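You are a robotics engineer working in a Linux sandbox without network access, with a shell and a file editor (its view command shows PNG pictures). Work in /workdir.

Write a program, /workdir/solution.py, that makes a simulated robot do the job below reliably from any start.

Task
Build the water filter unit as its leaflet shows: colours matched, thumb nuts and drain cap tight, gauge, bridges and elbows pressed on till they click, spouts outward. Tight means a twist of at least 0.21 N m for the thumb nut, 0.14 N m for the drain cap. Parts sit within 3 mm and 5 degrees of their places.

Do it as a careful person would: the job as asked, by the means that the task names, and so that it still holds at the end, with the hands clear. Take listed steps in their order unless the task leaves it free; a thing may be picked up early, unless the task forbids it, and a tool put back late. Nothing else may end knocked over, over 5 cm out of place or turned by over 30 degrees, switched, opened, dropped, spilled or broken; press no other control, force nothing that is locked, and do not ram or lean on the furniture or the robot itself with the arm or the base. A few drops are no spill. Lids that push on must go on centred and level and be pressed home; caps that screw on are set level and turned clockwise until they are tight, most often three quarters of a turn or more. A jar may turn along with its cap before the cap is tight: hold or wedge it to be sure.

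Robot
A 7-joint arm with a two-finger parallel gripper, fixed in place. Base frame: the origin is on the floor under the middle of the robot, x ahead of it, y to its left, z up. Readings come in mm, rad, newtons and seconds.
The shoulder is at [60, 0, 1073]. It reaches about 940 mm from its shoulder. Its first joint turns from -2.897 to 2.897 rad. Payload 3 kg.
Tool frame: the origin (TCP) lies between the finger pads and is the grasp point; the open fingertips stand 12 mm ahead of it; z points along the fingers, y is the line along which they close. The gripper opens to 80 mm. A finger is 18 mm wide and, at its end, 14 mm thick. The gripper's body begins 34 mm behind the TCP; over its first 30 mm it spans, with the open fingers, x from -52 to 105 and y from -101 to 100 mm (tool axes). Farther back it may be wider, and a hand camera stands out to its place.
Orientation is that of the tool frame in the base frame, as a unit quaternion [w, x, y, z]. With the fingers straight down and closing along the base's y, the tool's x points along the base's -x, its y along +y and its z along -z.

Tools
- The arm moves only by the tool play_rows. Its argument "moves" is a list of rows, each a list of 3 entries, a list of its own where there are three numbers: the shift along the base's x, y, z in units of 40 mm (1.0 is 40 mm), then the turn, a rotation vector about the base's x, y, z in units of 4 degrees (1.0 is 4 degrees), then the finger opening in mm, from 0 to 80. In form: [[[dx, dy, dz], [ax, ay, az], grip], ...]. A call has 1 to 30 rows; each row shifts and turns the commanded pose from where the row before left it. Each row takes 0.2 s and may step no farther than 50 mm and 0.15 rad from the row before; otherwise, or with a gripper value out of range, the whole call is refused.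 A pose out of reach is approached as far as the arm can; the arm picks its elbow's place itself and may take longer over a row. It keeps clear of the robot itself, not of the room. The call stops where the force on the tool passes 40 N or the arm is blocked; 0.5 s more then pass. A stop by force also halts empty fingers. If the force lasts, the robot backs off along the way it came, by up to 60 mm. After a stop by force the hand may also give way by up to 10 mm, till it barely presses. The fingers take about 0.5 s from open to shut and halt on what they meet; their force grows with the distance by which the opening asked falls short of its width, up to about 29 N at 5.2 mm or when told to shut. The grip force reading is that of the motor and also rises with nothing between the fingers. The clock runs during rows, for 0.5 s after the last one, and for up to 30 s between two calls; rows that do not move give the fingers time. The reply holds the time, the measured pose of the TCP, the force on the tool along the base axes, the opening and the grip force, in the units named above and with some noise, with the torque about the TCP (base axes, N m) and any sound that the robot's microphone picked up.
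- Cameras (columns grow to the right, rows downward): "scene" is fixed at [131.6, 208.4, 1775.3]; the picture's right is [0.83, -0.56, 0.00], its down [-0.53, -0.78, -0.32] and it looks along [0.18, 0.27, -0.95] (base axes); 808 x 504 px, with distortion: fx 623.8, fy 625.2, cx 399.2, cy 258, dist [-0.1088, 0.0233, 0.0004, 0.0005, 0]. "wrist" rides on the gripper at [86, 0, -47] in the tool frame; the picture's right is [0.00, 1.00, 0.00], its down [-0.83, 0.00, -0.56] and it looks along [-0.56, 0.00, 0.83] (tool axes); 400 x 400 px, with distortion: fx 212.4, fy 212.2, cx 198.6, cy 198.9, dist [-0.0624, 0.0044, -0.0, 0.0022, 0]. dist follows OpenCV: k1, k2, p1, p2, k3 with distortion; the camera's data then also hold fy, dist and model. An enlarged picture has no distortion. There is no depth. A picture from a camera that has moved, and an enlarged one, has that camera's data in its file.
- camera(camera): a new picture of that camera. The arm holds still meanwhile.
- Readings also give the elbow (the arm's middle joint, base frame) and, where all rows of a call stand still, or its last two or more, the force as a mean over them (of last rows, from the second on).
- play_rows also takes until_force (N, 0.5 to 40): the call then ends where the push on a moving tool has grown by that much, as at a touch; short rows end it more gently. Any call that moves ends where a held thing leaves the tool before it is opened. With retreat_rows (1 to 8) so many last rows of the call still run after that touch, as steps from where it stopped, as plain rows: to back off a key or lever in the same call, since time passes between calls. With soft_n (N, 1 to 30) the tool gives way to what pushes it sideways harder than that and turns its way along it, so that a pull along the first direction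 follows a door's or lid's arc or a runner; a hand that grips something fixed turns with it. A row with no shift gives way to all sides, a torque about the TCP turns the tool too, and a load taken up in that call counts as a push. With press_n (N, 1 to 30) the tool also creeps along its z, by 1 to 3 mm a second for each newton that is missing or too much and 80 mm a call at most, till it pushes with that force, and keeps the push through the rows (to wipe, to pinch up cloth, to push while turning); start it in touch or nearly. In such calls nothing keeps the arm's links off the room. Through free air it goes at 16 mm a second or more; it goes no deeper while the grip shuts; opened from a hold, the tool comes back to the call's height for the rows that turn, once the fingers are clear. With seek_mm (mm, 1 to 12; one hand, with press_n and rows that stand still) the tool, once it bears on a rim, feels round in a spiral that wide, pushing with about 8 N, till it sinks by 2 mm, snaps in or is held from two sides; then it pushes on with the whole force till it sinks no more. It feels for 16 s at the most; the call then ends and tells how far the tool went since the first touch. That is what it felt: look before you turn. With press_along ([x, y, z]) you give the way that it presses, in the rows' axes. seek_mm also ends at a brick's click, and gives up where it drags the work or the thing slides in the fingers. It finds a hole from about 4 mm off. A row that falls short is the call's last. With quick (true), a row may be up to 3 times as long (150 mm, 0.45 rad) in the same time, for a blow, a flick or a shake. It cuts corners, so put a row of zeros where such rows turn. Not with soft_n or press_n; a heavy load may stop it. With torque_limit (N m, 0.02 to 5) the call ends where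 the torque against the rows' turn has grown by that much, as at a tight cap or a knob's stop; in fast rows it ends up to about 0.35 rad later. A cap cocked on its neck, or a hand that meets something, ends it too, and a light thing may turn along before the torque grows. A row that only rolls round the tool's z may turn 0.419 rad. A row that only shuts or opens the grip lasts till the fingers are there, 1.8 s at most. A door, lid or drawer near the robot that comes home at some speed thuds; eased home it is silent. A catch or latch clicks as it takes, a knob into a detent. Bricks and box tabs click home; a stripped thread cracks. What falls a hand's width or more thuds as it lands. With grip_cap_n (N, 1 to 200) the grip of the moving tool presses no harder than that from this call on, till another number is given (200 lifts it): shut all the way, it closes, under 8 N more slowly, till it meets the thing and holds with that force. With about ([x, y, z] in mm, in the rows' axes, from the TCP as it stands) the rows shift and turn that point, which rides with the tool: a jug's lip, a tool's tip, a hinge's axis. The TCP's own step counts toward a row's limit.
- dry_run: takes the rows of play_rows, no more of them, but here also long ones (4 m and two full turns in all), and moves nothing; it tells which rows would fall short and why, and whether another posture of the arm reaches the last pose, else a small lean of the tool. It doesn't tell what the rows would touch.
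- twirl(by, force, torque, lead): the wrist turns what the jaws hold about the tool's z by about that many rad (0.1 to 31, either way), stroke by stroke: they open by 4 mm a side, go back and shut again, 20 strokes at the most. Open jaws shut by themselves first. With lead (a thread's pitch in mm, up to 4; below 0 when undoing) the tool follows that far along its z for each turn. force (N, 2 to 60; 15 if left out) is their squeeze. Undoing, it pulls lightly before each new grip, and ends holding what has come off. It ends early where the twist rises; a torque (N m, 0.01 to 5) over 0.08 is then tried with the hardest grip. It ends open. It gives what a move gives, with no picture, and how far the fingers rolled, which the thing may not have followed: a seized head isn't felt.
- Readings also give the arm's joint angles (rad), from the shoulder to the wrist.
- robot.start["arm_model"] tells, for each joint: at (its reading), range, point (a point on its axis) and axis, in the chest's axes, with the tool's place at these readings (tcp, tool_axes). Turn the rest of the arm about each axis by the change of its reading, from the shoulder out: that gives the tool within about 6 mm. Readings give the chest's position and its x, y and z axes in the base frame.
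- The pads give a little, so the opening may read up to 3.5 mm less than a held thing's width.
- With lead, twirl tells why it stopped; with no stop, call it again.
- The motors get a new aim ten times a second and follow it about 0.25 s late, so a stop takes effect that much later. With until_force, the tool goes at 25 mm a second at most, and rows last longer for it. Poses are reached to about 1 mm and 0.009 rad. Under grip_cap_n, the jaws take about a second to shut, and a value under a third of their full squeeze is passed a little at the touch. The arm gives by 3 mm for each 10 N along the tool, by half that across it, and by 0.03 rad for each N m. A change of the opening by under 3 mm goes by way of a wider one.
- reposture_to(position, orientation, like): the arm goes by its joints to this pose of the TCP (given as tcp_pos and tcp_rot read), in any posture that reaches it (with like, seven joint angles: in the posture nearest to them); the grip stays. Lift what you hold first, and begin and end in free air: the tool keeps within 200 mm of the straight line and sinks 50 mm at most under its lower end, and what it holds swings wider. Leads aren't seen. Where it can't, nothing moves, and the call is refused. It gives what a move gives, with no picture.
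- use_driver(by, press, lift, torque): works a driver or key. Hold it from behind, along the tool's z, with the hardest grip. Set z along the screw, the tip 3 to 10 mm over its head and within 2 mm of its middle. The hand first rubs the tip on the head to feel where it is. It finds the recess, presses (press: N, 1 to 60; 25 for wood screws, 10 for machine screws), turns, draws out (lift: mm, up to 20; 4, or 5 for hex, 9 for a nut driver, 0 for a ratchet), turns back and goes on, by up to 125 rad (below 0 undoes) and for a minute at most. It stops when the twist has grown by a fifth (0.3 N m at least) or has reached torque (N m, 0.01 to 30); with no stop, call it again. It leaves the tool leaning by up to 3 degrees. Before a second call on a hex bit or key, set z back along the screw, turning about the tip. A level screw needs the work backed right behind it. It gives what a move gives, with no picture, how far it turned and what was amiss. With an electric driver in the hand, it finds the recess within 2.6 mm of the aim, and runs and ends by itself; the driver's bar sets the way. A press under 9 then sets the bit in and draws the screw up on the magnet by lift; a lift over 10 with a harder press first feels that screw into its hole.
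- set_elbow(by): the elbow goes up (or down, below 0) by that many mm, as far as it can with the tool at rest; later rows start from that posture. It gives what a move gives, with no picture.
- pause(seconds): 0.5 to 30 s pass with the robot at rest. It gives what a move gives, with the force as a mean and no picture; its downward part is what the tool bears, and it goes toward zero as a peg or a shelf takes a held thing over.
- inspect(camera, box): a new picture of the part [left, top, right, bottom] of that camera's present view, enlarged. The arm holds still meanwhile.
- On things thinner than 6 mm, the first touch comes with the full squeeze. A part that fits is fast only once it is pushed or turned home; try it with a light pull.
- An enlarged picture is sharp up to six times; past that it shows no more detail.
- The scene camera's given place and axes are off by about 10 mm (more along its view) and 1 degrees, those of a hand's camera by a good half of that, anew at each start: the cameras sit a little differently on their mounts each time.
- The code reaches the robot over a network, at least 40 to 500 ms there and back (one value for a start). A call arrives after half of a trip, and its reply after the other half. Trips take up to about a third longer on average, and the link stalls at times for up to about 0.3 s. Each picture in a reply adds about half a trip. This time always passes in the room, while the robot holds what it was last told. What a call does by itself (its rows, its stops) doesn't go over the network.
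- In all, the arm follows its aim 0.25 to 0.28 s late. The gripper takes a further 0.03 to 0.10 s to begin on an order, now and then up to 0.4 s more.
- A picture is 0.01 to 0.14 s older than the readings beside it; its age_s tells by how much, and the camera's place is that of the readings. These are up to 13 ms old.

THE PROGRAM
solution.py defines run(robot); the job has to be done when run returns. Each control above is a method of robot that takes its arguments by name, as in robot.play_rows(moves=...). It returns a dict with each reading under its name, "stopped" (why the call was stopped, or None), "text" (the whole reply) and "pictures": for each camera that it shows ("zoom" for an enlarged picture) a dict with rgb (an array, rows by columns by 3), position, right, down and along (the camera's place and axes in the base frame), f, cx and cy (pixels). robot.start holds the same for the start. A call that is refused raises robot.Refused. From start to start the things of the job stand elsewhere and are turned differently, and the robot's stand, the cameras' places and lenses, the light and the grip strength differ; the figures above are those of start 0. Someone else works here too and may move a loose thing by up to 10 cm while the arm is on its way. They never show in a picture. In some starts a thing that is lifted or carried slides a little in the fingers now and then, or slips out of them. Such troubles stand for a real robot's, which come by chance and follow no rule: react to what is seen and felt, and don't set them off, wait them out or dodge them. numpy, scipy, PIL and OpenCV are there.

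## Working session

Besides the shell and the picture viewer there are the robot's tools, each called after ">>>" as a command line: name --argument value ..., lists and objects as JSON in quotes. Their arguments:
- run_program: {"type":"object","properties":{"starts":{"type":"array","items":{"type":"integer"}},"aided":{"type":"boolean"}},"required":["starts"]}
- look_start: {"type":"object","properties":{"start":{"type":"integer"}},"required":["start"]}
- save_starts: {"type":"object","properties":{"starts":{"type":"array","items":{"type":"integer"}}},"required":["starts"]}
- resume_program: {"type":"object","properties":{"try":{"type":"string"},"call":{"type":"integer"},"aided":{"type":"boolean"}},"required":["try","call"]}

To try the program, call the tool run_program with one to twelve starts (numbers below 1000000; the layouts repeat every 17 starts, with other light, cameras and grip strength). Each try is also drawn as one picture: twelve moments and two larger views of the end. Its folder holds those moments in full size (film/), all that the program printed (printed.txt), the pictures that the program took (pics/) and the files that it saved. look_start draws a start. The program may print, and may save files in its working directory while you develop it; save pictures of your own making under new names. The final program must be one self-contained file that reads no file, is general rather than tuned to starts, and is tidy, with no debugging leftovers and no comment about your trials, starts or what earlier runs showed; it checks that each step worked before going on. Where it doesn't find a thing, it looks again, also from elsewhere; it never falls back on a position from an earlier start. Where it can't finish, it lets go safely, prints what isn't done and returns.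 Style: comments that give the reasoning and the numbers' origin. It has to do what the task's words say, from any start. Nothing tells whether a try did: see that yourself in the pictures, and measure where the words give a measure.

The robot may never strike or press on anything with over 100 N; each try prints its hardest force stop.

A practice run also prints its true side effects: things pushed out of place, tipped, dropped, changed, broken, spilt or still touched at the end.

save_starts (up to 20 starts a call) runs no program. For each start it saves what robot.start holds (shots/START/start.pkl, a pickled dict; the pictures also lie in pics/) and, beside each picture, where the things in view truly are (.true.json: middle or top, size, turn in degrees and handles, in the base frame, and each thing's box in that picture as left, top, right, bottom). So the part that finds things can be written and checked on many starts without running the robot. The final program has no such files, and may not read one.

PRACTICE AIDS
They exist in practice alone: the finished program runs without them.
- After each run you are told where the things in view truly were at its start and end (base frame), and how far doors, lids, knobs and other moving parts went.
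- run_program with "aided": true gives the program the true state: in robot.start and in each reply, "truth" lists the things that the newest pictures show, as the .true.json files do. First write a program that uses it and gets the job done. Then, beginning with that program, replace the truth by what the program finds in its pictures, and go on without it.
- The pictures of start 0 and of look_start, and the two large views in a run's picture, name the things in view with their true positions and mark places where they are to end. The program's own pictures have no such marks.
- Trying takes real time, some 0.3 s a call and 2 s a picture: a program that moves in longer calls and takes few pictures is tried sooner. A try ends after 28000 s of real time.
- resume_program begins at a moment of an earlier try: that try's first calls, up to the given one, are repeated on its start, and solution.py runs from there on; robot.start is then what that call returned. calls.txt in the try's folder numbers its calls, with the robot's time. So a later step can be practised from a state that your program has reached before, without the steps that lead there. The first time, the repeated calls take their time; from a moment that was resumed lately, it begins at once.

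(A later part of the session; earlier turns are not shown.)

```bash
cd /workdir; cat src/00_head.py src/10_vision.py src/20_arm.py
```

```text
"""Builds the water filter unit in the leaflet's order."""
import itertools
import re
from dataclasses import dataclass, replace
from functools import cached_property, lru_cache

import cv2
import numpy as np
from scipy import ndimage
from scipy.optimize import least_squares
from scipy.spatial import ConvexHull
from scipy.spatial.transform import Rotation

# Lengths are in mm, angles in rad and forces in N, unless a name says otherwise.
UP = np.array([0.0, 0.0, 1.0])
DEG = np.pi / 180


# ---------------------------------------------------------------- poses

def unit(v):
    return np.asarray(v, float) / np.linalg.norm(v)


def wrap(angle, period=2 * np.pi):
    return (angle + period / 2) % period - period / 2


def heading(v):
    return np.arctan2(v[1], v[0])


def turn(rotvec):
    return Rotation.from_rotvec(rotvec).as_matrix()


def rotvec(matrix):
    return Rotation.from_matrix(matrix).as_rotvec()


def swing(a, b):
    """The least rotation vector that turns the direction a into b."""
    axis = np.cross(a, b)
    return axis / (np.linalg.norm(axis) + 1e-12) * np.arctan2(np.linalg.norm(axis), a @ b)


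class Pose:
    """A rigid placement: pose(points) maps points, pose @ other chains placements."""

    def __init__(self, p=(0, 0, 0), R=None):
        self.p = np.array(p, float)
        self.R = np.eye(3) if R is None else np.array(R, float)

    @staticmethod
    def flat(x, y, z, yaw=0.0):
        return Pose((x, y, z), turn(yaw * UP))

    @staticmethod
    def about(point, spin):
        """The motion that turns things by this rotation vector about the point."""
        return Pose(point - turn(spin) @ point, turn(spin))

    def __call__(self, points):
        return np.asarray(points, float) @ self.R.T + self.p

    def __matmul__(self, other):
        return Pose(self(other.p), self.R @ other.R)

    def inv(self):
        return Pose(-self.p @ self.R, self.R.T)

    def shifted(self, by):
        return Pose(self.p + by, self.R)

    def raised(self, by):
        return self.shifted(by * UP)

    def nudged(self, six):
        """Shifted and turned along and about its own axes."""
        return self @ Pose(six[:3], turn(six[3:6]))

    @property
    def yaw(self):
        return heading(self.R[:, 0])

    @property
    def tilt(self):
        return np.arccos(np.clip(self.R[2, 2], -1, 1).round(9))


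# ---------------------------------------------------------------- pictures

class View:
    """A picture and the camera that took it; fix corrects the camera's given place."""

    def __init__(self, picture, fix=None):
        self.rgb = np.ascontiguousarray(picture["rgb"])
        axes = np.array([picture[k] for k in ("right", "down", "along")], float).T
        u, _, vt = np.linalg.svd(axes)
        self.given = Pose(picture["position"], u @ vt)
        self.pose = self.given if fix is None else self.given.nudged(fix)
        self.f = np.array([picture["f"], picture.get("fy", picture["f"])], float)
        # The camera's data count from the first pixel's corner, arrays from its middle.
        self.c = np.array([picture["cx"], picture["cy"]]) - 0.5
        self.dist = np.array(picture.get("dist", np.zeros(5)), float)
        self.size = np.array(self.rgb.shape[1::-1])
        self.smooth = cv2.GaussianBlur(self.rgb.astype(np.float32), (0, 0), 0.8)
        self.gain = np.ones(3, np.float32)
        self.hiders, self.tool, self.maps = [], None, {}

    def balance(self, gain=None):
        """Sets the colour balance, if none is given from the pale grey of bench and paper."""
        pixels = self.smooth[::4, ::4].reshape(-1, 3)
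        value = pixels.max(1)
        pale = pixels[(np.ptp(pixels, axis=1) < 0.25 * value) & (value > 0.75 * np.median(value))]
        pale = np.median(pale if len(pale) > 50 else pixels, axis=0) + 1
        self.gain = pale.mean() / pale if gain is None else gain
        self.grey, self.maps = pale.mean(), {}

    def paint(self, colour):
        """How much each pixel looks like this paint."""
        if colour not in self.maps:
            # The light is uneven, so black and white are told from what lies within 10 degrees.
            small = cv2.medianBlur(self.rgb.max(2)[::4, ::4], 2 * int(min(self.f[0] / 24, 50)) + 1)
            around = cv2.resize(small, self.rgb.shape[1::-1]).astype(np.float32) + 1
            # A large black thing would pass for its own surroundings.
            around = np.maximum(around, 0.7 * self.grey * (colour == "black"))
            self.maps[colour] = likeness(self.smooth * self.gain, colour, around)
        return self.maps[colour]

    def distort(self, xy):
        k1, k2, p1, p2, k3 = self.dist
        x, y = xy[..., 0], xy[..., 1]
        # The lens polynomial holds only inside the picture, so it is frozen beyond.
        r2 = np.minimum(x * x + y * y, 2.5)
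        k = 1 + r2 * (k1 + r2 * (k2 + r2 * k3))
        return np.stack([x * k + 2 * p1 * x * y + p2 * (r2 + 2 * x * x),
                         y * k + p1 * (r2 + 2 * y * y) + 2 * p2 * x * y], -1)

    def project(self, points, pose=None):
        pose = pose or self.pose
        q = (np.asarray(points, float) - pose.p) @ pose.R
        xy = q[..., :2] / np.maximum(q[..., 2:], 1.0)
        return (self.distort(xy) if self.dist.any() else xy) * self.f + self.c

    def rays(self, uv):
        want = (np.asarray(uv, float) - self.c) / self.f
        xy = want.copy()
        for _ in range(8 if self.dist.any() else 0):
            xy += want - self.distort(xy)
        return np.concatenate([xy, np.ones_like(xy[..., :1])], -1) @ self.pose.R.T

    def on_level(self, uv, z):
        """Where the rays of these pixels meet the level z."""
        d = self.rays(uv)
        return self.pose.p + d * (z - self.pose.p[2]) / np.minimum(d[..., 2:], -1e-3)

    def inside(self, uv, margin=0):
        return np.all((uv >= margin) & (uv <= self.size - 1 - margin), axis=-1)

    def px_per_mm(self, point):
        return self.f[0] / max((point - self.pose.p) @ self.pose.R[:, 2], 20.0)

    def near(self, points, solids, margin):
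        """Those of the solids that show within about margin mm of the points."""
        uv, margin = self.project(points), margin * self.px_per_mm(points.mean(0))
        low, high = uv.min(0) - margin, uv.max(0) + margin
        return [solid for solid in solids for uv in [self.project(solid.points)]
                if np.all((uv.max(0) > low) & (uv.min(0) < high))]

    def cover(self, solids):
        """The mask of the pixels that these solids fill."""
        mask = np.zeros(self.rgb.shape[:2], np.uint8)
        for solid in solids:
            self.fill(mask, solid, 1)
        return mask

    def fill(self, mask, solid, value):
        corners = cv2.convexHull(self.project(solid.points).clip(-3e3, 3e3).astype(np.float32))
        cv2.fillConvexPoly(mask, np.round(corners * 16).astype(np.int32), value, shift=4)

    def sample(self, uv):
        """White-balanced colours at the pixels uv (rows by columns by 2)."""
        uv = np.asarray(uv, np.float32)
        return self.gain * cv2.remap(self.smooth, uv[..., 0], uv[..., 1], cv2.INTER_LINEAR,
                                     borderMode=cv2.BORDER_REPLICATE)


def ramp(x, zero, one):
    return np.clip((x - zero) / (one - zero), 0, 1)


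# Middle and half width of each paint's hue (degrees), and the least saturation.
HUES = {"red": (4, 14, 0.33), "orange": (26, 13, 0.45), "brass": (40, 14, 0.45),
        "yellow": (46, 13, 0.45), "green": (100, 30, 0.35), "teal": (180, 22, 0.4),
        "blue": (220, 20, 0.45)}
PAINTS = {"black", "white", *HUES}


def likeness(rgb, colour, around=128.0):
    """From 0 to 1, how much pixels look like a paint, given the brightness around them."""
    hsv = cv2.cvtColor(np.asarray(rgb, np.float32) / 255, cv2.COLOR_RGB2HSV)
    hue, sat, value = hsv[..., 0], hsv[..., 1], hsv[..., 2] * 255
    if colour == "black":
        return ramp(value / around, 0.66, 0.48) * ramp(sat, 0.5, 0.35)
    if colour == "white":
        return ramp(value / around, 1.06, 1.2) * ramp(sat, 0.25, 0.15)
    middle, half, least = HUES[colour]
    like = (ramp(np.abs(wrap(hue - middle, 360)), half + 4, half - 2)
            * ramp(sat, least - 0.12, least + 0.08) * ramp(value, 12, 28))
    # Where brass mirrors the lamp, it outshines the camera's range and loses its colour.
    glare = colour == "brass" and ramp(value, 205, 240) * ramp(sat, 0.06, 0.14) * (np.abs(hue - 60) < 25)
    return np.maximum(like, glare)


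# ---------------------------------------------------------------- shapes

class Solid:
    """A convex piece of a thing, given by its corners. Nothing is expected of edges at colour None."""

    def __init__(self, points, colour):
        self.points = np.asarray(points, float)
        self.colour, self.only_hides = colour, colour is None
        self.faces = np.unique(ConvexHull(self.points).equations.round(6), axis=0)

    def placed(self, pose, hide=False):
        other = object.__new__(Solid)
        other.points, other.colour, other.only_hides = pose(self.points), self.colour, hide or self.only_hides
        normals = self.faces[:, :3] @ pose.R.T
        other.faces = np.column_stack([normals, self.faces[:, 3] - normals @ pose.p])
        return other

    def depth(self, eye, rays):
        """How far each ray runs till it enters this solid; inf where it misses."""
        slope = rays @ self.faces[:, :3].T
        with np.errstate(divide="ignore", invalid="ignore"):
            t = -(self.faces[:, :3] @ eye + self.faces[:, 3]) / slope
        enter = np.where(slope < 0, t, 0).max(axis=1)
        leave = np.where(slope > 0, t, np.inf).min(axis=1)
        return np.where(enter < leave, enter, np.inf)


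def circle(n):
    """n points on the level unit circle."""
    return turn(np.outer(np.arange(n) * 2 * np.pi / n, UP))[..., 0]


def lathe(profile, colour, at=(0, 0, 0), along_x=False):
    """A turned solid from (height, radius) pairs, upright or lying along x."""
    points = np.vstack([radius * circle(40) + height * UP for height, radius in profile])
    return Solid((points[:, [2, 0, 1]] if along_x else points) + at, colour)


def block(xs, ys, zs, colour):
    return Solid(list(itertools.product(xs, ys, zs)), colour)


def placed(solids, pose, hide=False):
    return [s.placed(pose, hide) for s in solids]


def front_solid(view, solids, uv):
    """The index of the solid seen at each pixel; len(solids) where there is none."""
    rays = view.rays(uv)
    depths = [s.depth(view.pose.p, rays) for s in solids] + [np.full(len(uv), 1e9)]
    return np.argmin(depths, axis=0)


def outline(view, solids, paints, spacing=5.0):
    """Visible points on the borders of the painted areas.

    Gives the points in space, the normals in the picture (out of the paint) and the paints.
    """
    points, normals, owner = [], [], []
    for i, solid in enumerate(solids):
        if solid.only_hides:
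            continue
        uv = view.project(solid.points)
        ring = cv2.convexHull(uv.astype(np.float32), returnPoints=False).ravel()
        ring = np.append(ring, ring[0])
        sides = np.diff(uv[ring], axis=0)
        lengths = np.linalg.norm(sides, axis=1) + 1e-9
        run = np.append(0, np.cumsum(lengths))
        at = np.linspace(0, run[-1], int(np.clip(run[-1] / spacing, 24, 220)), endpoint=False)
        at += at[1] / 2
        k = np.searchsorted(run, at) - 1
        share = ((at - run[k]) / lengths[k])[:, None]
        points.append(solid.points[ring[k]] * (1 - share) + solid.points[ring[k + 1]] * share)
        normal = sides[k][:, ::-1] * [1, -1] / lengths[k][:, None]
        normals.append(normal * np.sign(np.sum(normal * (uv[ring[k]] - uv.mean(0)), 1))[:, None])
        owner.append(np.full(len(k), i))
    points, normals, owner = np.vstack(points), np.vstack(normals), np.concatenate(owner)
    uv = view.project(points)
    colours = np.array([s.colour or "hidden" for s in solids] + ["beyond"])
    inner, outer = (front_solid(view, solids, uv + px * normals) for px in (-0.7, 1.5))
    within, without = colours[inner], colours[outer]
    # Where two paints meet, the one named first tells the edge.
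    ranks = np.array([len(paints) if s.only_hides else (*paints, s.colour).index(s.colour) for s in solids]
                     + [len(paints)])
    painted = ranks[inner] <= ranks[outer]
    keep = ((inner == owner) & (within != without) & (without != "hidden")
            & (np.minimum(ranks[inner], ranks[outer]) < len(paints)) & view.inside(uv, 4))
    normals = np.where(painted[:, None], normals, -normals)
    return points[keep], normals[keep], np.where(painted, within, without)[keep]


def find_edges(view, uv, normals, paints, reach):
    """Searches along each normal for the paint's end: the offsets (px) and which were found."""
    side = 3
    steps = np.arange(-reach - side, reach + side + 1)
    where = uv[:, None] + normals[:, None] * steps[:, None]
    rgb = view.sample(where)
    k = np.arange(side, len(steps) - side)
    total = np.cumsum(np.pad(rgb, ((0, 0), (1, 0), (0, 0))), axis=1) / side
    inner, outer = total[:, k] - total[:, k - side], total[:, k + side + 1] - total[:, k + 1]
    # Grey parts have no colour to go by, only a step in it.
    step = np.linalg.norm(inner - outer, axis=2) / (np.linalg.norm(inner + outer, axis=2) + 30)
    drop = step / (step + 0.06)
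    for paint in set(paints) & PAINTS:
        a, b = inner[paints == paint], outer[paints == paint]
        if paint in HUES:
            drop[paints == paint] = likeness(a, paint) - likeness(b, paint)
        else:
            drop[paints == paint] *= ((a.max(2) > b.max(2)) == (paint == "white")) * (np.ptp(a, axis=2) < 50)
    drop *= view.inside(where[:, k], 2)
    best = np.argmax(drop * (1 - 0.4 * np.abs(steps[k]) / (reach + 1)), axis=1)
    rows = np.arange(len(uv))
    # The steepest change of colour nearby is the edge itself, whatever the thresholds.
    slope = np.linalg.norm(ndimage.gaussian_filter1d(rgb, 0.8, axis=1, order=1), axis=2)
    near = k[best][:, None] + np.arange(-2, 3)
    peak = near[rows, np.argmax(slope[rows[:, None], near], axis=1)]
    a, b, c = slope[rows, peak - 1], slope[rows, peak], slope[rows, peak + 1]
    fine = np.clip(0.5 * (c - a) / np.maximum(2 * b - a - c, 1e-6), -0.7, 0.7)
    return steps[peak] + fine, drop[rows, best] > 0.4


def fit(views, solids, paints, pose_of, start, prior, reaches=(5, 2.5, 1.2, 0.8), hiders=(),
        camera_of=None):
    """Moves a thing until its outline lies on the pictures' edges.

    pose_of(x) places the thing, prior holds the spread of each number in x about start,
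    and reaches are the search widths in mm. With camera_of(view, x) the cameras move too.
    Gives x and the share of the outline that lies on an edge; that tends to a half where
    little of the outline is in sight.
    """
    start, prior = np.array(start, float), np.array(prior, float)
    x, share, loose = start.copy(), 0.0, np.flatnonzero(prior)
    corners = np.vstack([s.points for s in placed(solids, pose_of(x))])
    screens = [view.near(corners, list(hiders) + view.hiders, 20) for view in views]
    for reach in reaches:
        pose, marks, total = pose_of(x), [], 0
        scene = placed(solids, pose)
        for view, screen in zip(views, screens):
            if camera_of:
                view.pose = camera_of(view, x)
            points, normals, colours = outline(view, scene + screen, paints)
            if len(points) < 6:
                continue
            scale = view.px_per_mm(points.mean(0))
            uv = view.project(points)
            offsets, found = find_edges(view, uv, normals, colours, int(max(reach * scale, 3)))
            total += len(points)
            marks.append((view, pose.inv()(points[found]), normals[found],
                          (uv + normals * offsets[:, None])[found], max(1.0, 0.25 * scale)))
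        if sum(len(m[1]) for m in marks) < 10:
            return x, 10 / (total + 20)

        def misses(x):
            """Distances from outline to edge, in units of a pixel or 0.25 mm, the larger."""
            pose = pose_of(x)
            return np.concatenate([
                np.sum((view.project(pose(points), camera_of and camera_of(view, x)) - edge)
                       * normals, axis=1) / grain for view, points, normals, edge, grain in marks])

        for width in (4 * reach + 1, 2 * reach + 1, reach + 0.5):
            miss = misses(x)
            slopes = np.column_stack([(misses(x + d) - miss) / d.sum()
                                      for d in np.diag(np.minimum(prior, 1) * 1e-3)[loose]])
            # Cauchy weights drop stray edges; neighbouring points are far from independent.
            weight = 0.3 / (1 + (miss / width) ** 2) ** 2
            stiffness = np.diag(1 / np.square(prior[loose]))
            x[loose] -= np.linalg.solve(slopes.T * weight @ slopes + stiffness,
                                        slopes.T @ (weight * miss) + stiffness @ (x - start)[loose])
        share = (np.sum(np.abs(misses(x)) < 2) + 10) / (total + 20)
    if camera_of:
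        for view in views:
            view.pose = camera_of(view, x)
    return x, share


# ---------------------------------------------------------------- the arm's build

class Chain:
    """The arm's kinematics, from the model that the robot gives."""

    def __init__(self, start):
        model = start["arm_model"]
        chest = Pose(start["chest position"], np.array(start["chest axes"]).T)
        self.zero = np.array(model["at"])
        self.low, self.high = np.array(model["range"]).T
        self.middle = (self.low + self.high) / 2
        self.points = chest(model["point"])
        self.axes = np.array([unit(a) for a in model["axis"]]) @ chest.R.T
        self.tool = chest @ Pose(model["tcp"], turn(rotvec(np.array(model["tool_axes"]).T)))
        # Each joint's twist, as a 4 by 4 matrix.
        self.twists = np.zeros((7, 4, 4))
        self.twists[:, :3, :3] = np.cross(np.eye(3), self.axes[:, None])
        self.twists[:, :3, 3] = np.cross(self.points, self.axes)
        self.shoulder, self.centre = self.points[0], self.tool.inv()(self.points[5])

    def forward(self, q):
        """For joint angles (n by 7): the joints' points and axes, the tool's place and axes."""
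        angles = (q - self.zero).T[..., None, None]
        K = self.twists[:, None]
        links = np.eye(4) + np.sin(angles) * K + (1 - np.cos(angles)) * (K @ K)
        links = np.array(list(itertools.accumulate(links, np.matmul)))
        R, t = links[..., :3, :3], links[..., :3, 3]
        points, axes = ((R @ v[:, None, :, None])[..., 0].swapaxes(0, 1) for v in (self.points, self.axes))
        return points + t.swapaxes(0, 1), axes, R[-1] @ self.tool.p + t[-1], R[-1] @ self.tool.R

    def poses(self, q):
        return list(map(Pose, *self.forward(q)[2:]))

    def within_reach(self, p, R):
        """The wrist's centre lies on a circle round the tool's z; can the arm stretch to it?"""
        shoulder = np.einsum("ni,nij->nj", self.shoulder - p, R)
        upper, fore = np.linalg.norm(np.diff(self.points[[0, 3, 5]], axis=0), axis=1)
        across = np.hypot(*shoulder.T[:2]) - np.hypot(*self.centre[:2])
        return np.hypot(across, shoulder[:, 2] - self.centre[2]) < upper + fore

    def seeds(self, p, R, swivel):
        """Postures with the elbow up and, for a swivel of 0, over the arm's own plane."""
        q = np.tile([0, 0.5, swivel, 1.6, 0, 0.8, 0], (len(p), 1))
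        bearing = np.arctan2(*(p - self.shoulder).T[1::-1])
        q[:, 0] = bearing - 0.4 * swivel
        q[:, 6] = self.middle[6] + wrap(bearing - np.arctan2(-R[:, 0, 1], R[:, 1, 1]) - self.middle[6])
        return q

    def solve(self, p, R, seeds, drift=False):
        """Joint angles for each place and axes of the tool, and whether they reach it.

        The third joint stays at its seed, which sets the elbow's swivel, unless it is to drift
        as it does when the arm plays rows: then all joints move as little as they can.
        """
        q = np.array(np.broadcast_to(seeds, (len(p), 7)), float)
        # The arm is straight at 0.47 rad of the elbow; the wrist keeps a reserve for drift.
        low, high = self.low + [.1, .1, 0, .45, .1, .1, .15], self.high - [.1, .1, 0, .05, .1, .1, .15]
        for _ in range(16):
            points, axes, tcp, tool = self.forward(q)
            spin = R @ tool.transpose(0, 2, 1)
            miss = np.hstack([(p - tcp) / 200, (spin - spin.transpose(0, 2, 1))[:, [2, 0, 1], [1, 2, 0]] / 2])
            if np.abs(miss).max() < 1e-3:
                break
            slopes = np.concatenate([np.cross(axes, tcp[:, None] - points) / 200, axes], 2)
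            slopes[:, 2] *= drift
            normal = slopes.transpose(0, 2, 1) @ slopes + 1e-3 * np.eye(6)
            step = (slopes @ np.linalg.solve(normal, miss[..., None]))[..., 0]
            step *= 0.4 / np.maximum(np.abs(step).max(1, keepdims=True), 0.4)
            q = np.clip(q + step, low, high)
        return q, (np.abs(miss).max(1) < 3e-3) & (np.trace(spin, axis1=1, axis2=2) > 2)

    def rolls(self, q):
        """The last joint's usable range; as the hand rises, it takes over up to half of the fifth one's turn."""
        return (self.low[6] + 0.25 - 0.5 * np.minimum(q[..., 4], 0),
                self.high[6] - 0.25 - 0.5 * np.maximum(q[..., 4], 0))

    def forearm(self, q):
        """Balls that cover the wrist and the forearm in each posture."""
        points, axes, tcp, R = self.forward(q)
        wrist = np.stack([axes[:, 4], axes[:, 5], np.cross(axes[:, 4], axes[:, 5])], 2)
        # The wrist's housing runs on from its centre to the tool's axis.
        housing = np.append((points[:, 5] + tcp + R[..., 2] * self.centre[2]) / 2, np.full((len(q), 1), 48), 1)
        return np.concatenate([in_frames(FOREARM_BALLS, points[:, 5], wrist), housing[:, None]], 1)


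def grid(*values):
    return np.array(list(itertools.product(*map(np.atleast_1d, values))), float)


def stacked(poses):
    return np.array([pose.p for pose in poses]), np.array([pose.R for pose in poses])


def in_frames(balls, origins, axes):
    centres = balls[:, :3] @ axes.transpose(0, 2, 1) + origins[:, None]
    return np.concatenate([centres, np.broadcast_to(balls[:, 3:], (*centres.shape[:2], 1))], 2)


# The robot's shape as balls (x, y, z, radius): the gripper's given sizes, the rest as the cameras show it.
FINGERTIP = 12.3
FINGER_BALLS = np.vstack([grid([-5, 5], [4, 10], [8.3, 1, -5], 4)]
                         + [grid([-5, 5], 9 + 0.64 * back, -back, 5) for back in (5, 12, 19, 26, 33)])
HAND_BALLS = np.vstack([
    grid([-21, -7, 7, 21], np.linspace(-92, 92, 15), -44, 10.5),  # the palm
    grid(0, np.linspace(-72, 72, 5), [-68, -98], 32),             # the body
    grid(-41, [-11, 11], [-51, -68, -85], 13),                    # the box at its back
    grid([79, 94], [-10, 10], [-51, -66], 13), [(52, 0, -80, 22)],  # the camera on its stalk
    grid(-48, [-48, 48], -115, 22), grid(0, 0, [-140, -190, -245], 47)])  # the last link
# From the wrist's centre: along the forearm, along the wrist's axis, across both.
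FOREARM_BALLS = np.vstack([
    [(x, -30, z, 25) for x, z, _ in 25 * circle(8)],  # the wrist's free end
    [(0, -8, 0, 49), (0, 20, 0, 49), (0, 50, 0, 52), (0, 80, 0, 52), (-50, 78, 0, 50), (-100, 72, 0, 48),
     (-150, 55, 0, 48), (-200, 20, 0, 58), (-250, 0, 0, 60), (-310, 0, 0, 62), (-384, 0, 0, 65)]])


def finger_balls(opening):
    finger = FINGER_BALLS + [0, opening / 2, 0, 0]
    return np.vstack([finger, finger * [1, -1, 1, 1]])


def finger_solids(opening):
    """What the gripper hides from its own camera, in the tool's frame."""
    solids = [block((-29, 29), (-102, 102), (-126, -36), None)]
    for side in (-1, 1):
        for half, corners in ((8, [(0, 12.3), (13.5, 12.3), (0, -8.5), (14, -8.5)]),
                              (10, [(7, -5), (15, -1), (20, -37), (38, -37)])):
            solids.append(Solid([(x, side * (opening / 2 + y), z)
                                 for x in (-half, half) for y, z in corners], None))
    return solids


def hand_axes(yaw, lean=0.0):
    """The fingers point down and, with lean, toward yaw; the camera is on the far side of that."""
    return turn(yaw * UP) @ turn([0, -lean, 0]) @ np.diag([-1.0, 1, -1])


# ---------------------------------------------------------------- moving

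class Setback(Exception):
    """A try went wrong in a way that a fresh look and another try may mend."""


class Arm:
    """Moves the tool and keeps the newest readings."""

    def __init__(self, robot):
        self.robot, self.state = robot, robot.start
        self.chain = Chain(robot.start)
        self.grip = float(np.clip(robot.start["width"], 0, 80))
        self.clicks, self.at_rest = 0, False

    @property
    def pose(self):
        w, x, y, z = self.state["tcp_rot"]
        return Pose(self.state["tcp_pos"], Rotation.from_quat([x, y, z, w]).as_matrix())

    @property
    def q(self):
        return np.array(self.state["joint angles"], float)

    @property
    def width(self):
        return self.state["width"]

    def call(self, name, **arguments):
        """Runs a control; tells whether it ran to its end."""
        try:
            self.state = getattr(self.robot, name)(**arguments)
        except self.robot.Refused as refusal:
            raise Setback(f"a move was refused: {refusal}") from None
        heard = "".join(re.findall(r"heard:.*", self.state["text"]))
        self.clicks += bool(re.search("snap|click", heard))
        self.at_rest = name == "pause"
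        return not self.state["stopped"]

    def rest(self):
        """The arm still creeps by some tenths of a mm when a move returns."""
        if not self.at_rest:
            self.call("pause", seconds=0.5)

    def play(self, steps, **how):
        """Plays (shift, turn) steps as rows, whose units are 40 mm and 4 degrees."""
        rows = [[(np.asarray(shift) / 40).tolist(), (np.asarray(spin) / (4 * DEG)).tolist(),
                 self.grip] for shift, spin in steps]
        return all(self.call("play_rows", moves=rows[i:i + 30], **how)
                   for i in range(0, len(rows), 30))

    def follow(self, poses, step=40.0, **how):
        """Goes through these poses on straight lines, in rows of at most step mm and 0.14 rad."""
        steps = []
        for a, b in zip([self.pose] + poses, poses):
            shift, spin = b.p - a.p, rotvec(b.R @ a.R.T)
            n = int(max(np.linalg.norm(shift) / step, np.linalg.norm(spin) / 0.14)) + 1
            steps += [(shift / n, spin / n)] * n
        return self.play(steps, **how)

    def rise(self, by, step=30.0, **how):
        return self.follow([self.pose.raised(by)], step, **how)

    def stand(self, rows, **how):
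        return self.play([(np.zeros(3), np.zeros(3))] * rows, **how)

    def fingers(self, opening):
        before, self.grip = self.grip, float(np.clip(opening, 0, 80))
        if self.grip != before:
            self.stand(1)

    def go(self, pose, q):
        """Goes to the pose on a straight line in the joints, into the posture nearest to q."""
        x, y, z, w = Rotation.from_matrix(pose.R).as_quat()
        try:
            return self.call("reposture_to", position=pose.p.tolist(), orientation=[w, x, y, z], like=q.tolist())
        except Setback:
            # Where the robot refuses that, rows take the tool along the same way.
            return self.follow([*self.chain.poses(np.linspace(self.q, q, 9)[1:-1]), pose])

    def settle(self, goal, within, points=((0, 0, 0),)):
        """Brings these points of the tool's frame to within so many mm of where the goal has them.

        Rows end up to some mm off; moves by the joints end within a mm, differently each time.
        """
        aim = goal
        for _ in range(5):
            if not self.go(aim, self.q):
                return False
            if within < 1:
                self.rest()
            miss = np.linalg.norm((self.pose(points) - goal(points)) * [1, 1, 0.4], axis=1).max()
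            if miss < within or miss > 4 + within:
                break
            aim = Pose(aim.p + 0.4 * (goal.p - self.pose.p), turn(0.4 * rotvec(goal.R @ self.pose.R.T)) @ aim.R)
        return miss < 2 + within
```

```bash
cd /workdir; cat src/30_parts.py src/32_steps.py src/40_room.py src/50_sight.py
```

```text
# ---------------------------------------------------------------- the kit
# Sizes are as measured in close pictures. Each part's origin is the middle of its foot.

@dataclass(eq=False)
class Kind:
    name: str
    solids: list
    paints: tuple      # the colours by which it is found
    width: float = 0   # between the pads
    waist: tuple = ()  # from which height to which the pads can bear on it
    grips: tuple = ()  # the TCP's usual height over its foot, and a higher one for tight places
    period: float = 0  # the turn after which it looks the same; 0 for round things
    count: int = 1
    spans: tuple = ()  # other ways to take it: the hand's yaw, the x of the grip's middle and its width
    twist: float = 0   # the torque (N m) at which it counts as tight, if it is screwed on
    falls: tuple = (90, 180)  # the turns about its x (degrees) in which it can lie after a fall

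    @cached_property
    def corners(self):
        points = np.vstack([solid.points for solid in self.solids])
        return points[ConvexHull(points).vertices]

    @cached_property
    def rests(self):
        """The poses in which it can rest on the level 0, the upright one first."""
        poses = [Pose(R=turn([angle * DEG, 0, 0])) for angle in (0, *self.falls)]
        return [pose.raised(-pose(self.corners)[:, 2].min()) for pose in poses]

    @cached_property
    def undersides(self):
        """The outward normals of the faces on which it can rest: those that its centre is right over."""
        faces, centre = ConvexHull(self.corners).equations, np.append(self.centre(), 1)
        below = centre - (faces @ centre)[:, None] * faces * [1, 1, 1, 0]
        return faces[(below @ faces.T).max(1) < 0.01, :3]

    def centre(self, paint=None):
        """The middle of its volume, or of that part of it which has this paint."""
        hulls = [ConvexHull(solid.points) for solid in self.solids if paint in (None, solid.colour)]
        return np.average([hull.points.mean(0) for hull in hulls], 0, [hull.volume for hull in hulls])

    def mark(self, pose):
        """The paint that shows best in that pose, and its middle; a fallen gauge hides its dial."""
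        paint = "brass" if self is GAUGE and pose.tilt else "white" if self is HEAD else self.paints[0]
        return paint, pose(self.centre(paint))

    def turned(self, rest, point, yaw=0.0):
        """Things in that pose, at all yaws that can be told apart, with their mark at the point."""
        rest = rest.shifted(-self.mark(rest)[1])
        return [Thing(self, Pose.flat(*point, yaw + by) @ rest)
                for by in np.arange(0, Thing(self, rest).period or 0.1, 30.1 * DEG)]


def cartridge(colour):
    return Kind(f"{colour} cartridge", [
        lathe([(24.4, 22.2), (120.2, 22.2)], colour), lathe([(0, 22), (24.4, 22)], "plastic"),
        lathe([(120.2, 22), (126, 22), (130, 18)], "plastic"),
        lathe([(130, 7), (147, 7), (148.7, 5.5)], "plastic")], (colour, "plastic"),
        44, (0, 126), (117, 124), falls=(90,))


def pipe_leg(x, colour):
    return lathe([(0, 8.5), (28, 8.5), (30, 6.5)], colour, (x, 0, 0))


def elbow(colour):
    return Kind(f"{colour} elbow", [
        pipe_leg(0, colour), lathe([(0, 6), (17, 6)], colour, (0, 0, 21.5), True),
        lathe([(17, 4), (23, 4)], "plastic", (0, 0, 21.5), True)], (colour, "plastic"),
        17, (0, 28), (20, 27), 2 * np.pi, spans=((np.pi / 2, 7.2, 31.5),), falls=(90, -90, 180))


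CAP = Kind("drain cap", [lathe([(0, 13.6), (15.5, 13.6), (18, 11.1)], "black")], ("black",),
           27, (0, 16), (15.5, 19), twist=0.14)
GAUGE = Kind("gauge", [lathe([(28, 16.5), (28.3, 16.5)], "white"), lathe([(15, 19), (26, 19), (28, 17.4)], "steel"),
                       lathe([(0, 12), (15, 12)], "brass")], ("white", "brass", "steel"), 38, (15, 26), (23, 30))
CARTRIDGES = {colour: cartridge(colour) for colour in ("orange", "black", "teal", "green")}
RING = Kind("seal ring", [lathe([(0, 13), (0.5, 13.5), (7.3, 13.5), (7.8, 13)], "red"),
                          lathe([(7.8, 7.5), (7.9, 7.5)], None)], ("red",),
            27, (0, 7.5), (13.6,), count=4, falls=(90,))
HEAD = Kind("head", [block((-156, 156), (-21, 21), (0, 22), "white")]
            + [block(xs, (-21.2, 21.2), (0, 22.3), colour)
               for xs, colour in (((-124, -106), "red"), ((106, 124), "blue"))]
            + [lathe([(22, 4), (33, 4), (34, 3)], "steel", (x, 0, 0))
               for x in (-96, -72, -40, -16, 16, 40, 72, 96)],
            ("red", "blue", "white"), 42, (0, 22), (18, 27), 2 * np.pi,
            spans=((0, -25, 42), (0, 25, 42)), falls=(90, -90))
NUT = Kind("thumb nut", [lathe([(5.5, 14.8), (15, 14.8)], "brass"), lathe([(0, 8), (5.5, 8)], "brass")],
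           ("brass",), 30, (5.5, 15), (15, 20), count=2, twist=0.21)
BRIDGE = Kind("bridge", [pipe_leg(-16, "yellow"), pipe_leg(16, "yellow"),
                         lathe([(-16, 7), (16, 7)], "yellow", (0, 0, 22), True)], ("yellow",),
              14, (15, 28), (21, 27), np.pi, 3, ((np.pi / 2, 0, 49),))
ELBOWS = {colour: elbow(colour) for colour in ("red", "blue")}
KINDS = [HEAD, *CARTRIDGES.values(), GAUGE, CAP, BRIDGE, NUT, RING, *ELBOWS.values()]

# The base's frame: x runs from IN to OUT, z is the height over the bench.
PLATE_TOP, SOCKET_TOP, SHOULDER, SPIGOT_TOP = 26.0, 42.0, 156.0, 174.7
HEAD_SEAT, HEAD_TOP, NIPPLE_TOP, STUD_TOP = 164.6, 186.6, 198.6, 203.0
ROW_Y, SOCKET_XS, POST_XS = 24.0, (-84, -28, 28, 84), (-142, 142)
LABEL_SPOTS = np.array([(-134, -34, 26.4), (134, -34, 26.4)])
LABELS = [block((x - 12, x + 12), (y - 12, y + 12), (z - 0.1, z), colour)
          for (x, y, z), colour in zip(LABEL_SPOTS, ("red", "blue"))]
PLATE = block((-160, 160), (-60, 60), (0, PLATE_TOP), "plate")
SOCKETS = [lathe([(26, 26.7), (SOCKET_TOP, 26.7)], "socket", (x, ROW_Y, 0)) for x in SOCKET_XS]
STUBS = [lathe([(26, 4), (38, 4)], "brass", (-58, -33, 0)), lathe([(26, 4.7), (35, 4.7), (36, 4)], "brass", (58, -33, 0))]
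POSTS = [lathe(profile, "post", (x, ROW_Y, 0)) for x in POST_XS
         for profile in ([(26, 7), (HEAD_SEAT, 7)], [(HEAD_SEAT, 4), (STUD_TOP, 4)])]
BASE = Kind("base", [*LABELS, PLATE, *SOCKETS, *STUBS, *POSTS], ("red", "blue", "orange", "teal", "green", "brass"),
            period=2 * np.pi)


@dataclass(eq=False)
class Thing:
    kind: Kind
    pose: Pose

    @property
    def corners(self):
        return self.pose(self.kind.corners)

    @property
    def middle(self):
        return self.pose((self.kind.corners.min(0) + self.kind.corners.max(0)) / 2)

    @property
    def bottom(self):
        return self.corners[:, 2].min()

    @property
    def top(self):
        return self.corners[:, 2].max()

    @property
    def stands(self):
        return self.pose.tilt < 3 * DEG

    @property
    def period(self):
        """The turn about the upright after which it looks the same; 0 for a round thing on its foot or head."""
        return self.kind.period if abs(self.pose.R[2, 2]) > 0.95 else 2 * np.pi

    @property
    def solids(self):
        return placed(self.kind.solids, self.pose)

    @property
    def hiders(self):
        return placed(self.kind.solids, self.pose, hide=True)

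    def settled(self, levels):
        """The thing tipped onto the nearest face that it can rest on, on the nearest of these levels."""
        down = min(self.kind.undersides @ self.pose.R.T, key=lambda normal: normal[2])
        thing = Thing(self.kind, Pose.about(self.middle, swing(down, -UP)) @ self.pose)
        return Thing(self.kind, thing.pose.raised(min(levels - thing.bottom, key=abs)))
@dataclass(eq=False)
class Step:
    kind: Kind
    seat: Pose    # where the part's foot ends, in the base's frame
    mouth: float  # the height at which its foot meets the socket, spigot or stud
    host: Kind    # what carries that socket, spigot or stud

    @property
    def clicks(self):
        return self.kind in (GAUGE, BRIDGE, *ELBOWS.values())


def leaflet(colours):
    """The leaflet's steps 2 to 8; within each, the order is free."""
    def row(kind, x, seat, mouth, host, yaw=0.0):
        return Step(kind, Pose.flat(x, ROW_Y, seat, yaw), mouth, host)

    sockets = [(x, CARTRIDGES[colour]) for x, colour in zip(SOCKET_XS, colours)]
    return [[Step(CAP, Pose((58, -33, PLATE_TOP)), 36, BASE), Step(GAUGE, Pose((-58, -33, PLATE_TOP)), 38, BASE)],
            [row(kind, x, PLATE_TOP, SOCKET_TOP, BASE) for x, kind in sockets],
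            [row(RING, x, SHOULDER, SPIGOT_TOP, kind) for x, kind in sockets],
            [row(HEAD, 0, HEAD_SEAT, STUD_TOP, BASE)],
            [row(NUT, x, HEAD_TOP, STUD_TOP, HEAD) for x in POST_XS],
            [row(BRIDGE, x, HEAD_TOP, NIPPLE_TOP, HEAD) for x in (-56, 0, 56)],
            [row(ELBOWS["red"], -96, HEAD_TOP, NIPPLE_TOP, HEAD, np.pi),
             row(ELBOWS["blue"], 96, HEAD_TOP, NIPPLE_TOP, HEAD)]]
# ---------------------------------------------------------------- room to move
# Whatever stands on the bench counts as solid from the bench up, so a hand that is clear at
# its lowest point was clear all the way down.

# The least gaps, given how well each is placed, and those beyond which more room counts for nothing.
FINGER_GAPS, HAND_GAPS, ARM_GAPS = (1.5, 8.0), (5.0, 22.0), (6.0, 30.0)


def strain(gap, limits):
    """0 where there is all the room wanted, 1 where it is barely enough, inf below that."""
    need, want = limits
    return np.where(gap < need, np.inf, ramp(gap, want, need) ** 2)


@lru_cache(256)
def columns_of(kind, pose):
    """A thing as columns with rounded boxes for their plan: x, y, yaw, half sides, rounding, top."""
    rows = []
    for solid in placed(kind.solids, pose):
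        plan = solid.points[:, :2].astype(np.float32)
        (x, y), (a, b), angle = cv2.minAreaRect(plan)
        is_round = cv2.contourArea(cv2.convexHull(plan)) < 0.85 * a * b
        r = min(a, b) / 2 * is_round
        rows.append((x, y, angle * DEG, a / 2 - r, b / 2 - r, r, solid.points[:, 2].max()))
    return np.array(rows, np.float32)


def gaps(balls, columns, reach=40.0):
    """For each set of balls (sets by balls by 4), the least distance to a column, up to reach."""
    size = balls[..., 3:] + reach
    low, high = (balls[..., :3] - size).min((0, 1)), (balls[..., :3] + size).max((0, 1))
    span = np.hypot(columns[:, 3:4], columns[:, 4:5]) + columns[:, 5:6]
    near = np.all((columns[:, :2] + span > low[:2]) & (columns[:, :2] - span < high[:2]), 1)
    x, y, yaw, a, b, r, top = columns[near & (columns[:, 6] > low[2])].T
    balls = balls.astype(np.float32)
    dx, dy, dz = balls[..., :1] - x, balls[..., 1:2] - y, balls[..., 2:3] - top
    u = np.abs(dx * np.cos(yaw) + dy * np.sin(yaw)) - a
    v = np.abs(dy * np.cos(yaw) - dx * np.sin(yaw)) - b
    side = np.hypot(np.maximum(u, 0), np.maximum(v, 0)) + np.minimum(np.maximum(u, v), 0) - r
    gap = np.hypot(np.maximum(side, 0), np.maximum(dz, 0)) + np.minimum(np.maximum(side, dz), 0)
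    return np.min(gap - balls[..., 3:], axis=(1, 2), initial=reach)


class Relief:
    """The distance to the furniture, from a map of its heights in a frame on the bench."""

    EDGES, LEVELS = np.arange(-660, 661, 12.0), np.arange(0, 420, 4.0)

    def __init__(self, frame, tops):
        self.frame, self.tops = frame, tops
        self.spacing = np.array([12.0, 12.0, 4.0])
        self.field = ndimage.distance_transform_edt(tops[..., None] <= self.LEVELS, self.spacing).astype(np.float32)

    def without(self, place, radius):
        """The same, but with nothing low within that radius of the place."""
        x, y = self.EDGES[:-1] + 6 - self.frame.inv()(place)[:2, None]
        return Relief(self.frame, self.tops * ((np.hypot(x[:, None], y) > radius) | (self.tops > 70)))

    def gaps(self, balls):
        first = np.array([self.EDGES[:2].mean(), self.EDGES[:2].mean(), 0])
        where = (self.frame.inv()(balls[..., :3]) - first) / self.spacing
        distance = ndimage.map_coordinates(self.field, np.moveaxis(where, -1, 0), order=1, mode="nearest")
        return np.min(distance - balls[..., 3], axis=1)
# ---------------------------------------------------------------- seeing

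class Eyes:
    """Takes pictures and corrects what the robot says of the hand camera's place."""

    def __init__(self, robot, arm):
        self.robot, self.arm = robot, arm
        self.lens = View(robot.start["pictures"]["wrist"])
        self.mount = arm.pose.inv() @ self.lens.given
        self.offset, self.fix = np.zeros(3), np.zeros(6)
        self.gain = np.ones(3, np.float32)

    def develop(self, picture):
        view = View({**picture, "position": picture["position"] - self.offset}, self.fix)
        view.tool = self.arm.pose
        view.hiders = placed(finger_solids(self.arm.width), view.tool, hide=True)
        view.balance(self.gain)
        return view

    def wide(self):
        self.arm.rest()
        return self.develop(self.robot.camera(camera="wrist")["pictures"]["wrist"])

    def zoom(self, points, margin):
        """An enlarged picture of these points and margin mm about them; 68 px is the sharpest."""
        self.arm.rest()
        camera = (self.arm.pose @ self.mount).nudged(self.fix)
        points = np.atleast_2d(points)
        uv = self.lens.project(points, camera)
        depth = max(((points - camera.p) @ camera.R[:, 2]).min(), 30)
        size = self.lens.size.min()
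        half = np.clip(np.ptp(uv, axis=0).max() / 2 + margin * self.lens.f[0] / depth, 34, size / 2)
        middle = np.clip((uv.min(0) + uv.max(0)) / 2, half, size - half)
        box = [int(a) for a in (*(middle - half), *(middle + half))]
        return self.develop(self.robot.inspect(camera="wrist", box=box)["pictures"]["zoom"])

    def scene(self):
        view = View(self.robot.camera(camera="scene")["pictures"]["scene"])
        view.balance()
        return view

    def pose_for(self, point, axes, z):
        """The tool's pose with these axes and at the level z whose camera looks straight at the point."""
        along = axes @ self.mount.R[:, 2]
        place = point - axes @ self.mount.p
        return Pose(place + along * (z - place[2]) / along[2], axes)

    def calibrate(self, views, base):
        """Fits the camera's mount and the base's pose to many views of the two labels."""
        # The camera's given place and the TCP's reading differ by a steady mm or so.
        slopes = np.vstack([np.hstack([v.tool.R, np.eye(3)]) for v in views] + [0.1 * np.eye(6)[3:]])
        apart = np.concatenate([v.given.p - v.tool.p for v in views] + [np.zeros(3)])
        self.mount.p, self.offset = np.split(np.linalg.lstsq(slopes, apart, rcond=None)[0], 2)
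        seen = []
        for view in views:
            view.given = view.given.shifted(-self.offset)
            for spot, label in zip(LABEL_SPOTS, LABELS):
                places, areas = blobs(view, label.colour, base(spot)[2])
                miss = np.linalg.norm(places - base(spot), axis=1) + 1e3 * (abs(areas - 520) > 200)
                if miss.min(initial=1e3) < 30:
                    seen.append((view, spot, view.project(places[miss.argmin()])))
        if len(seen) < 6:
            raise Setback("the base's labels were seen too seldom")

        def pose_of(x):
            return base.nudged([*x[:3], 0, 0, x[3]])

        def camera_of(view, x):
            return view.given.nudged(x[4:])

        def misses(x):
            return np.concatenate([x / prior] + [
                (view.project(pose_of(x)(spot), camera_of(view, x)) - uv) / view.px_per_mm(base(spot))
                for view, spot, uv in seen])

        prior = np.array([20, 20, 20, 0.1, 6, 6, 6, 0.012, 0.012, 0.012])
        x = least_squares(misses, np.zeros(10), x_scale=prior, loss="soft_l1").x
        x, share = fit(views, BASE.solids, ("red", "blue"), pose_of, x, prior, (3, 1.5, 1, 1),
                       camera_of=camera_of)
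        if share < 0.55:
            raise Setback("the views of the base's labels disagree")
        self.fix = x[4:]
        return pose_of(x)


def blobs(view, colour, z, free=1):
    """The middles and areas of this paint's patches, taken to lie at the level z."""
    mask = (view.paint(colour) > 0.5).astype(np.uint8) & free
    _, _, stats, middles = cv2.connectedComponentsWithStats(mask)
    keep = stats[1:, cv2.CC_STAT_AREA] >= 4
    places = view.on_level(middles[1:][keep], z)
    scale = np.array([view.px_per_mm(p) for p in places])
    return places, stats[1:, cv2.CC_STAT_AREA][keep] / scale ** 2


def between_marks(red, blue, z):
    """The frame at the level z midway between a red mark and a blue one, with x toward the blue."""
    return Pose.flat(*(red + blue)[:2] / 2, z, heading(blue - red))


def labelled(red, blue, level):
    """The base's pose, given where its labels are."""
    return between_marks(red, blue, level) @ Pose(-LABEL_SPOTS.mean(0) * [1, 1, 0])


def find_base(views, level):
    """A red and a blue label the right way apart on a dark plate; None if there is no such pair."""
    reds, blues = ([p for view in views for p, area in zip(*blobs(view, label.colour, level + PLATE_TOP))
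                    if 120 < area < 900] for label in LABELS)
    plate = grid(np.linspace(-110, 110, 12), [-45, -30, -15, 0], PLATE_TOP)
    best, most = None, 0.45
    for red, blue in itertools.product(reds, blues):
        misfit = abs(np.linalg.norm(blue - red) / np.ptp(LABEL_SPOTS[:, 0]) - 1)
        if misfit > 0.08:
            continue
        pose, dark = labelled(red, blue, level), np.zeros(len(plate), bool)
        for view in views:
            uv = view.project(pose(plate))
            rgb = view.sample(uv[None])[0]
            dark |= view.inside(uv) & (rgb.max(1) < 0.8 * view.grey) & (np.ptp(rgb, axis=1) < 0.3 * rgb.max(1))
        if dark.mean() - 3 * misfit > most:
            best, most = pose, dark.mean() - 3 * misfit
    return best
```

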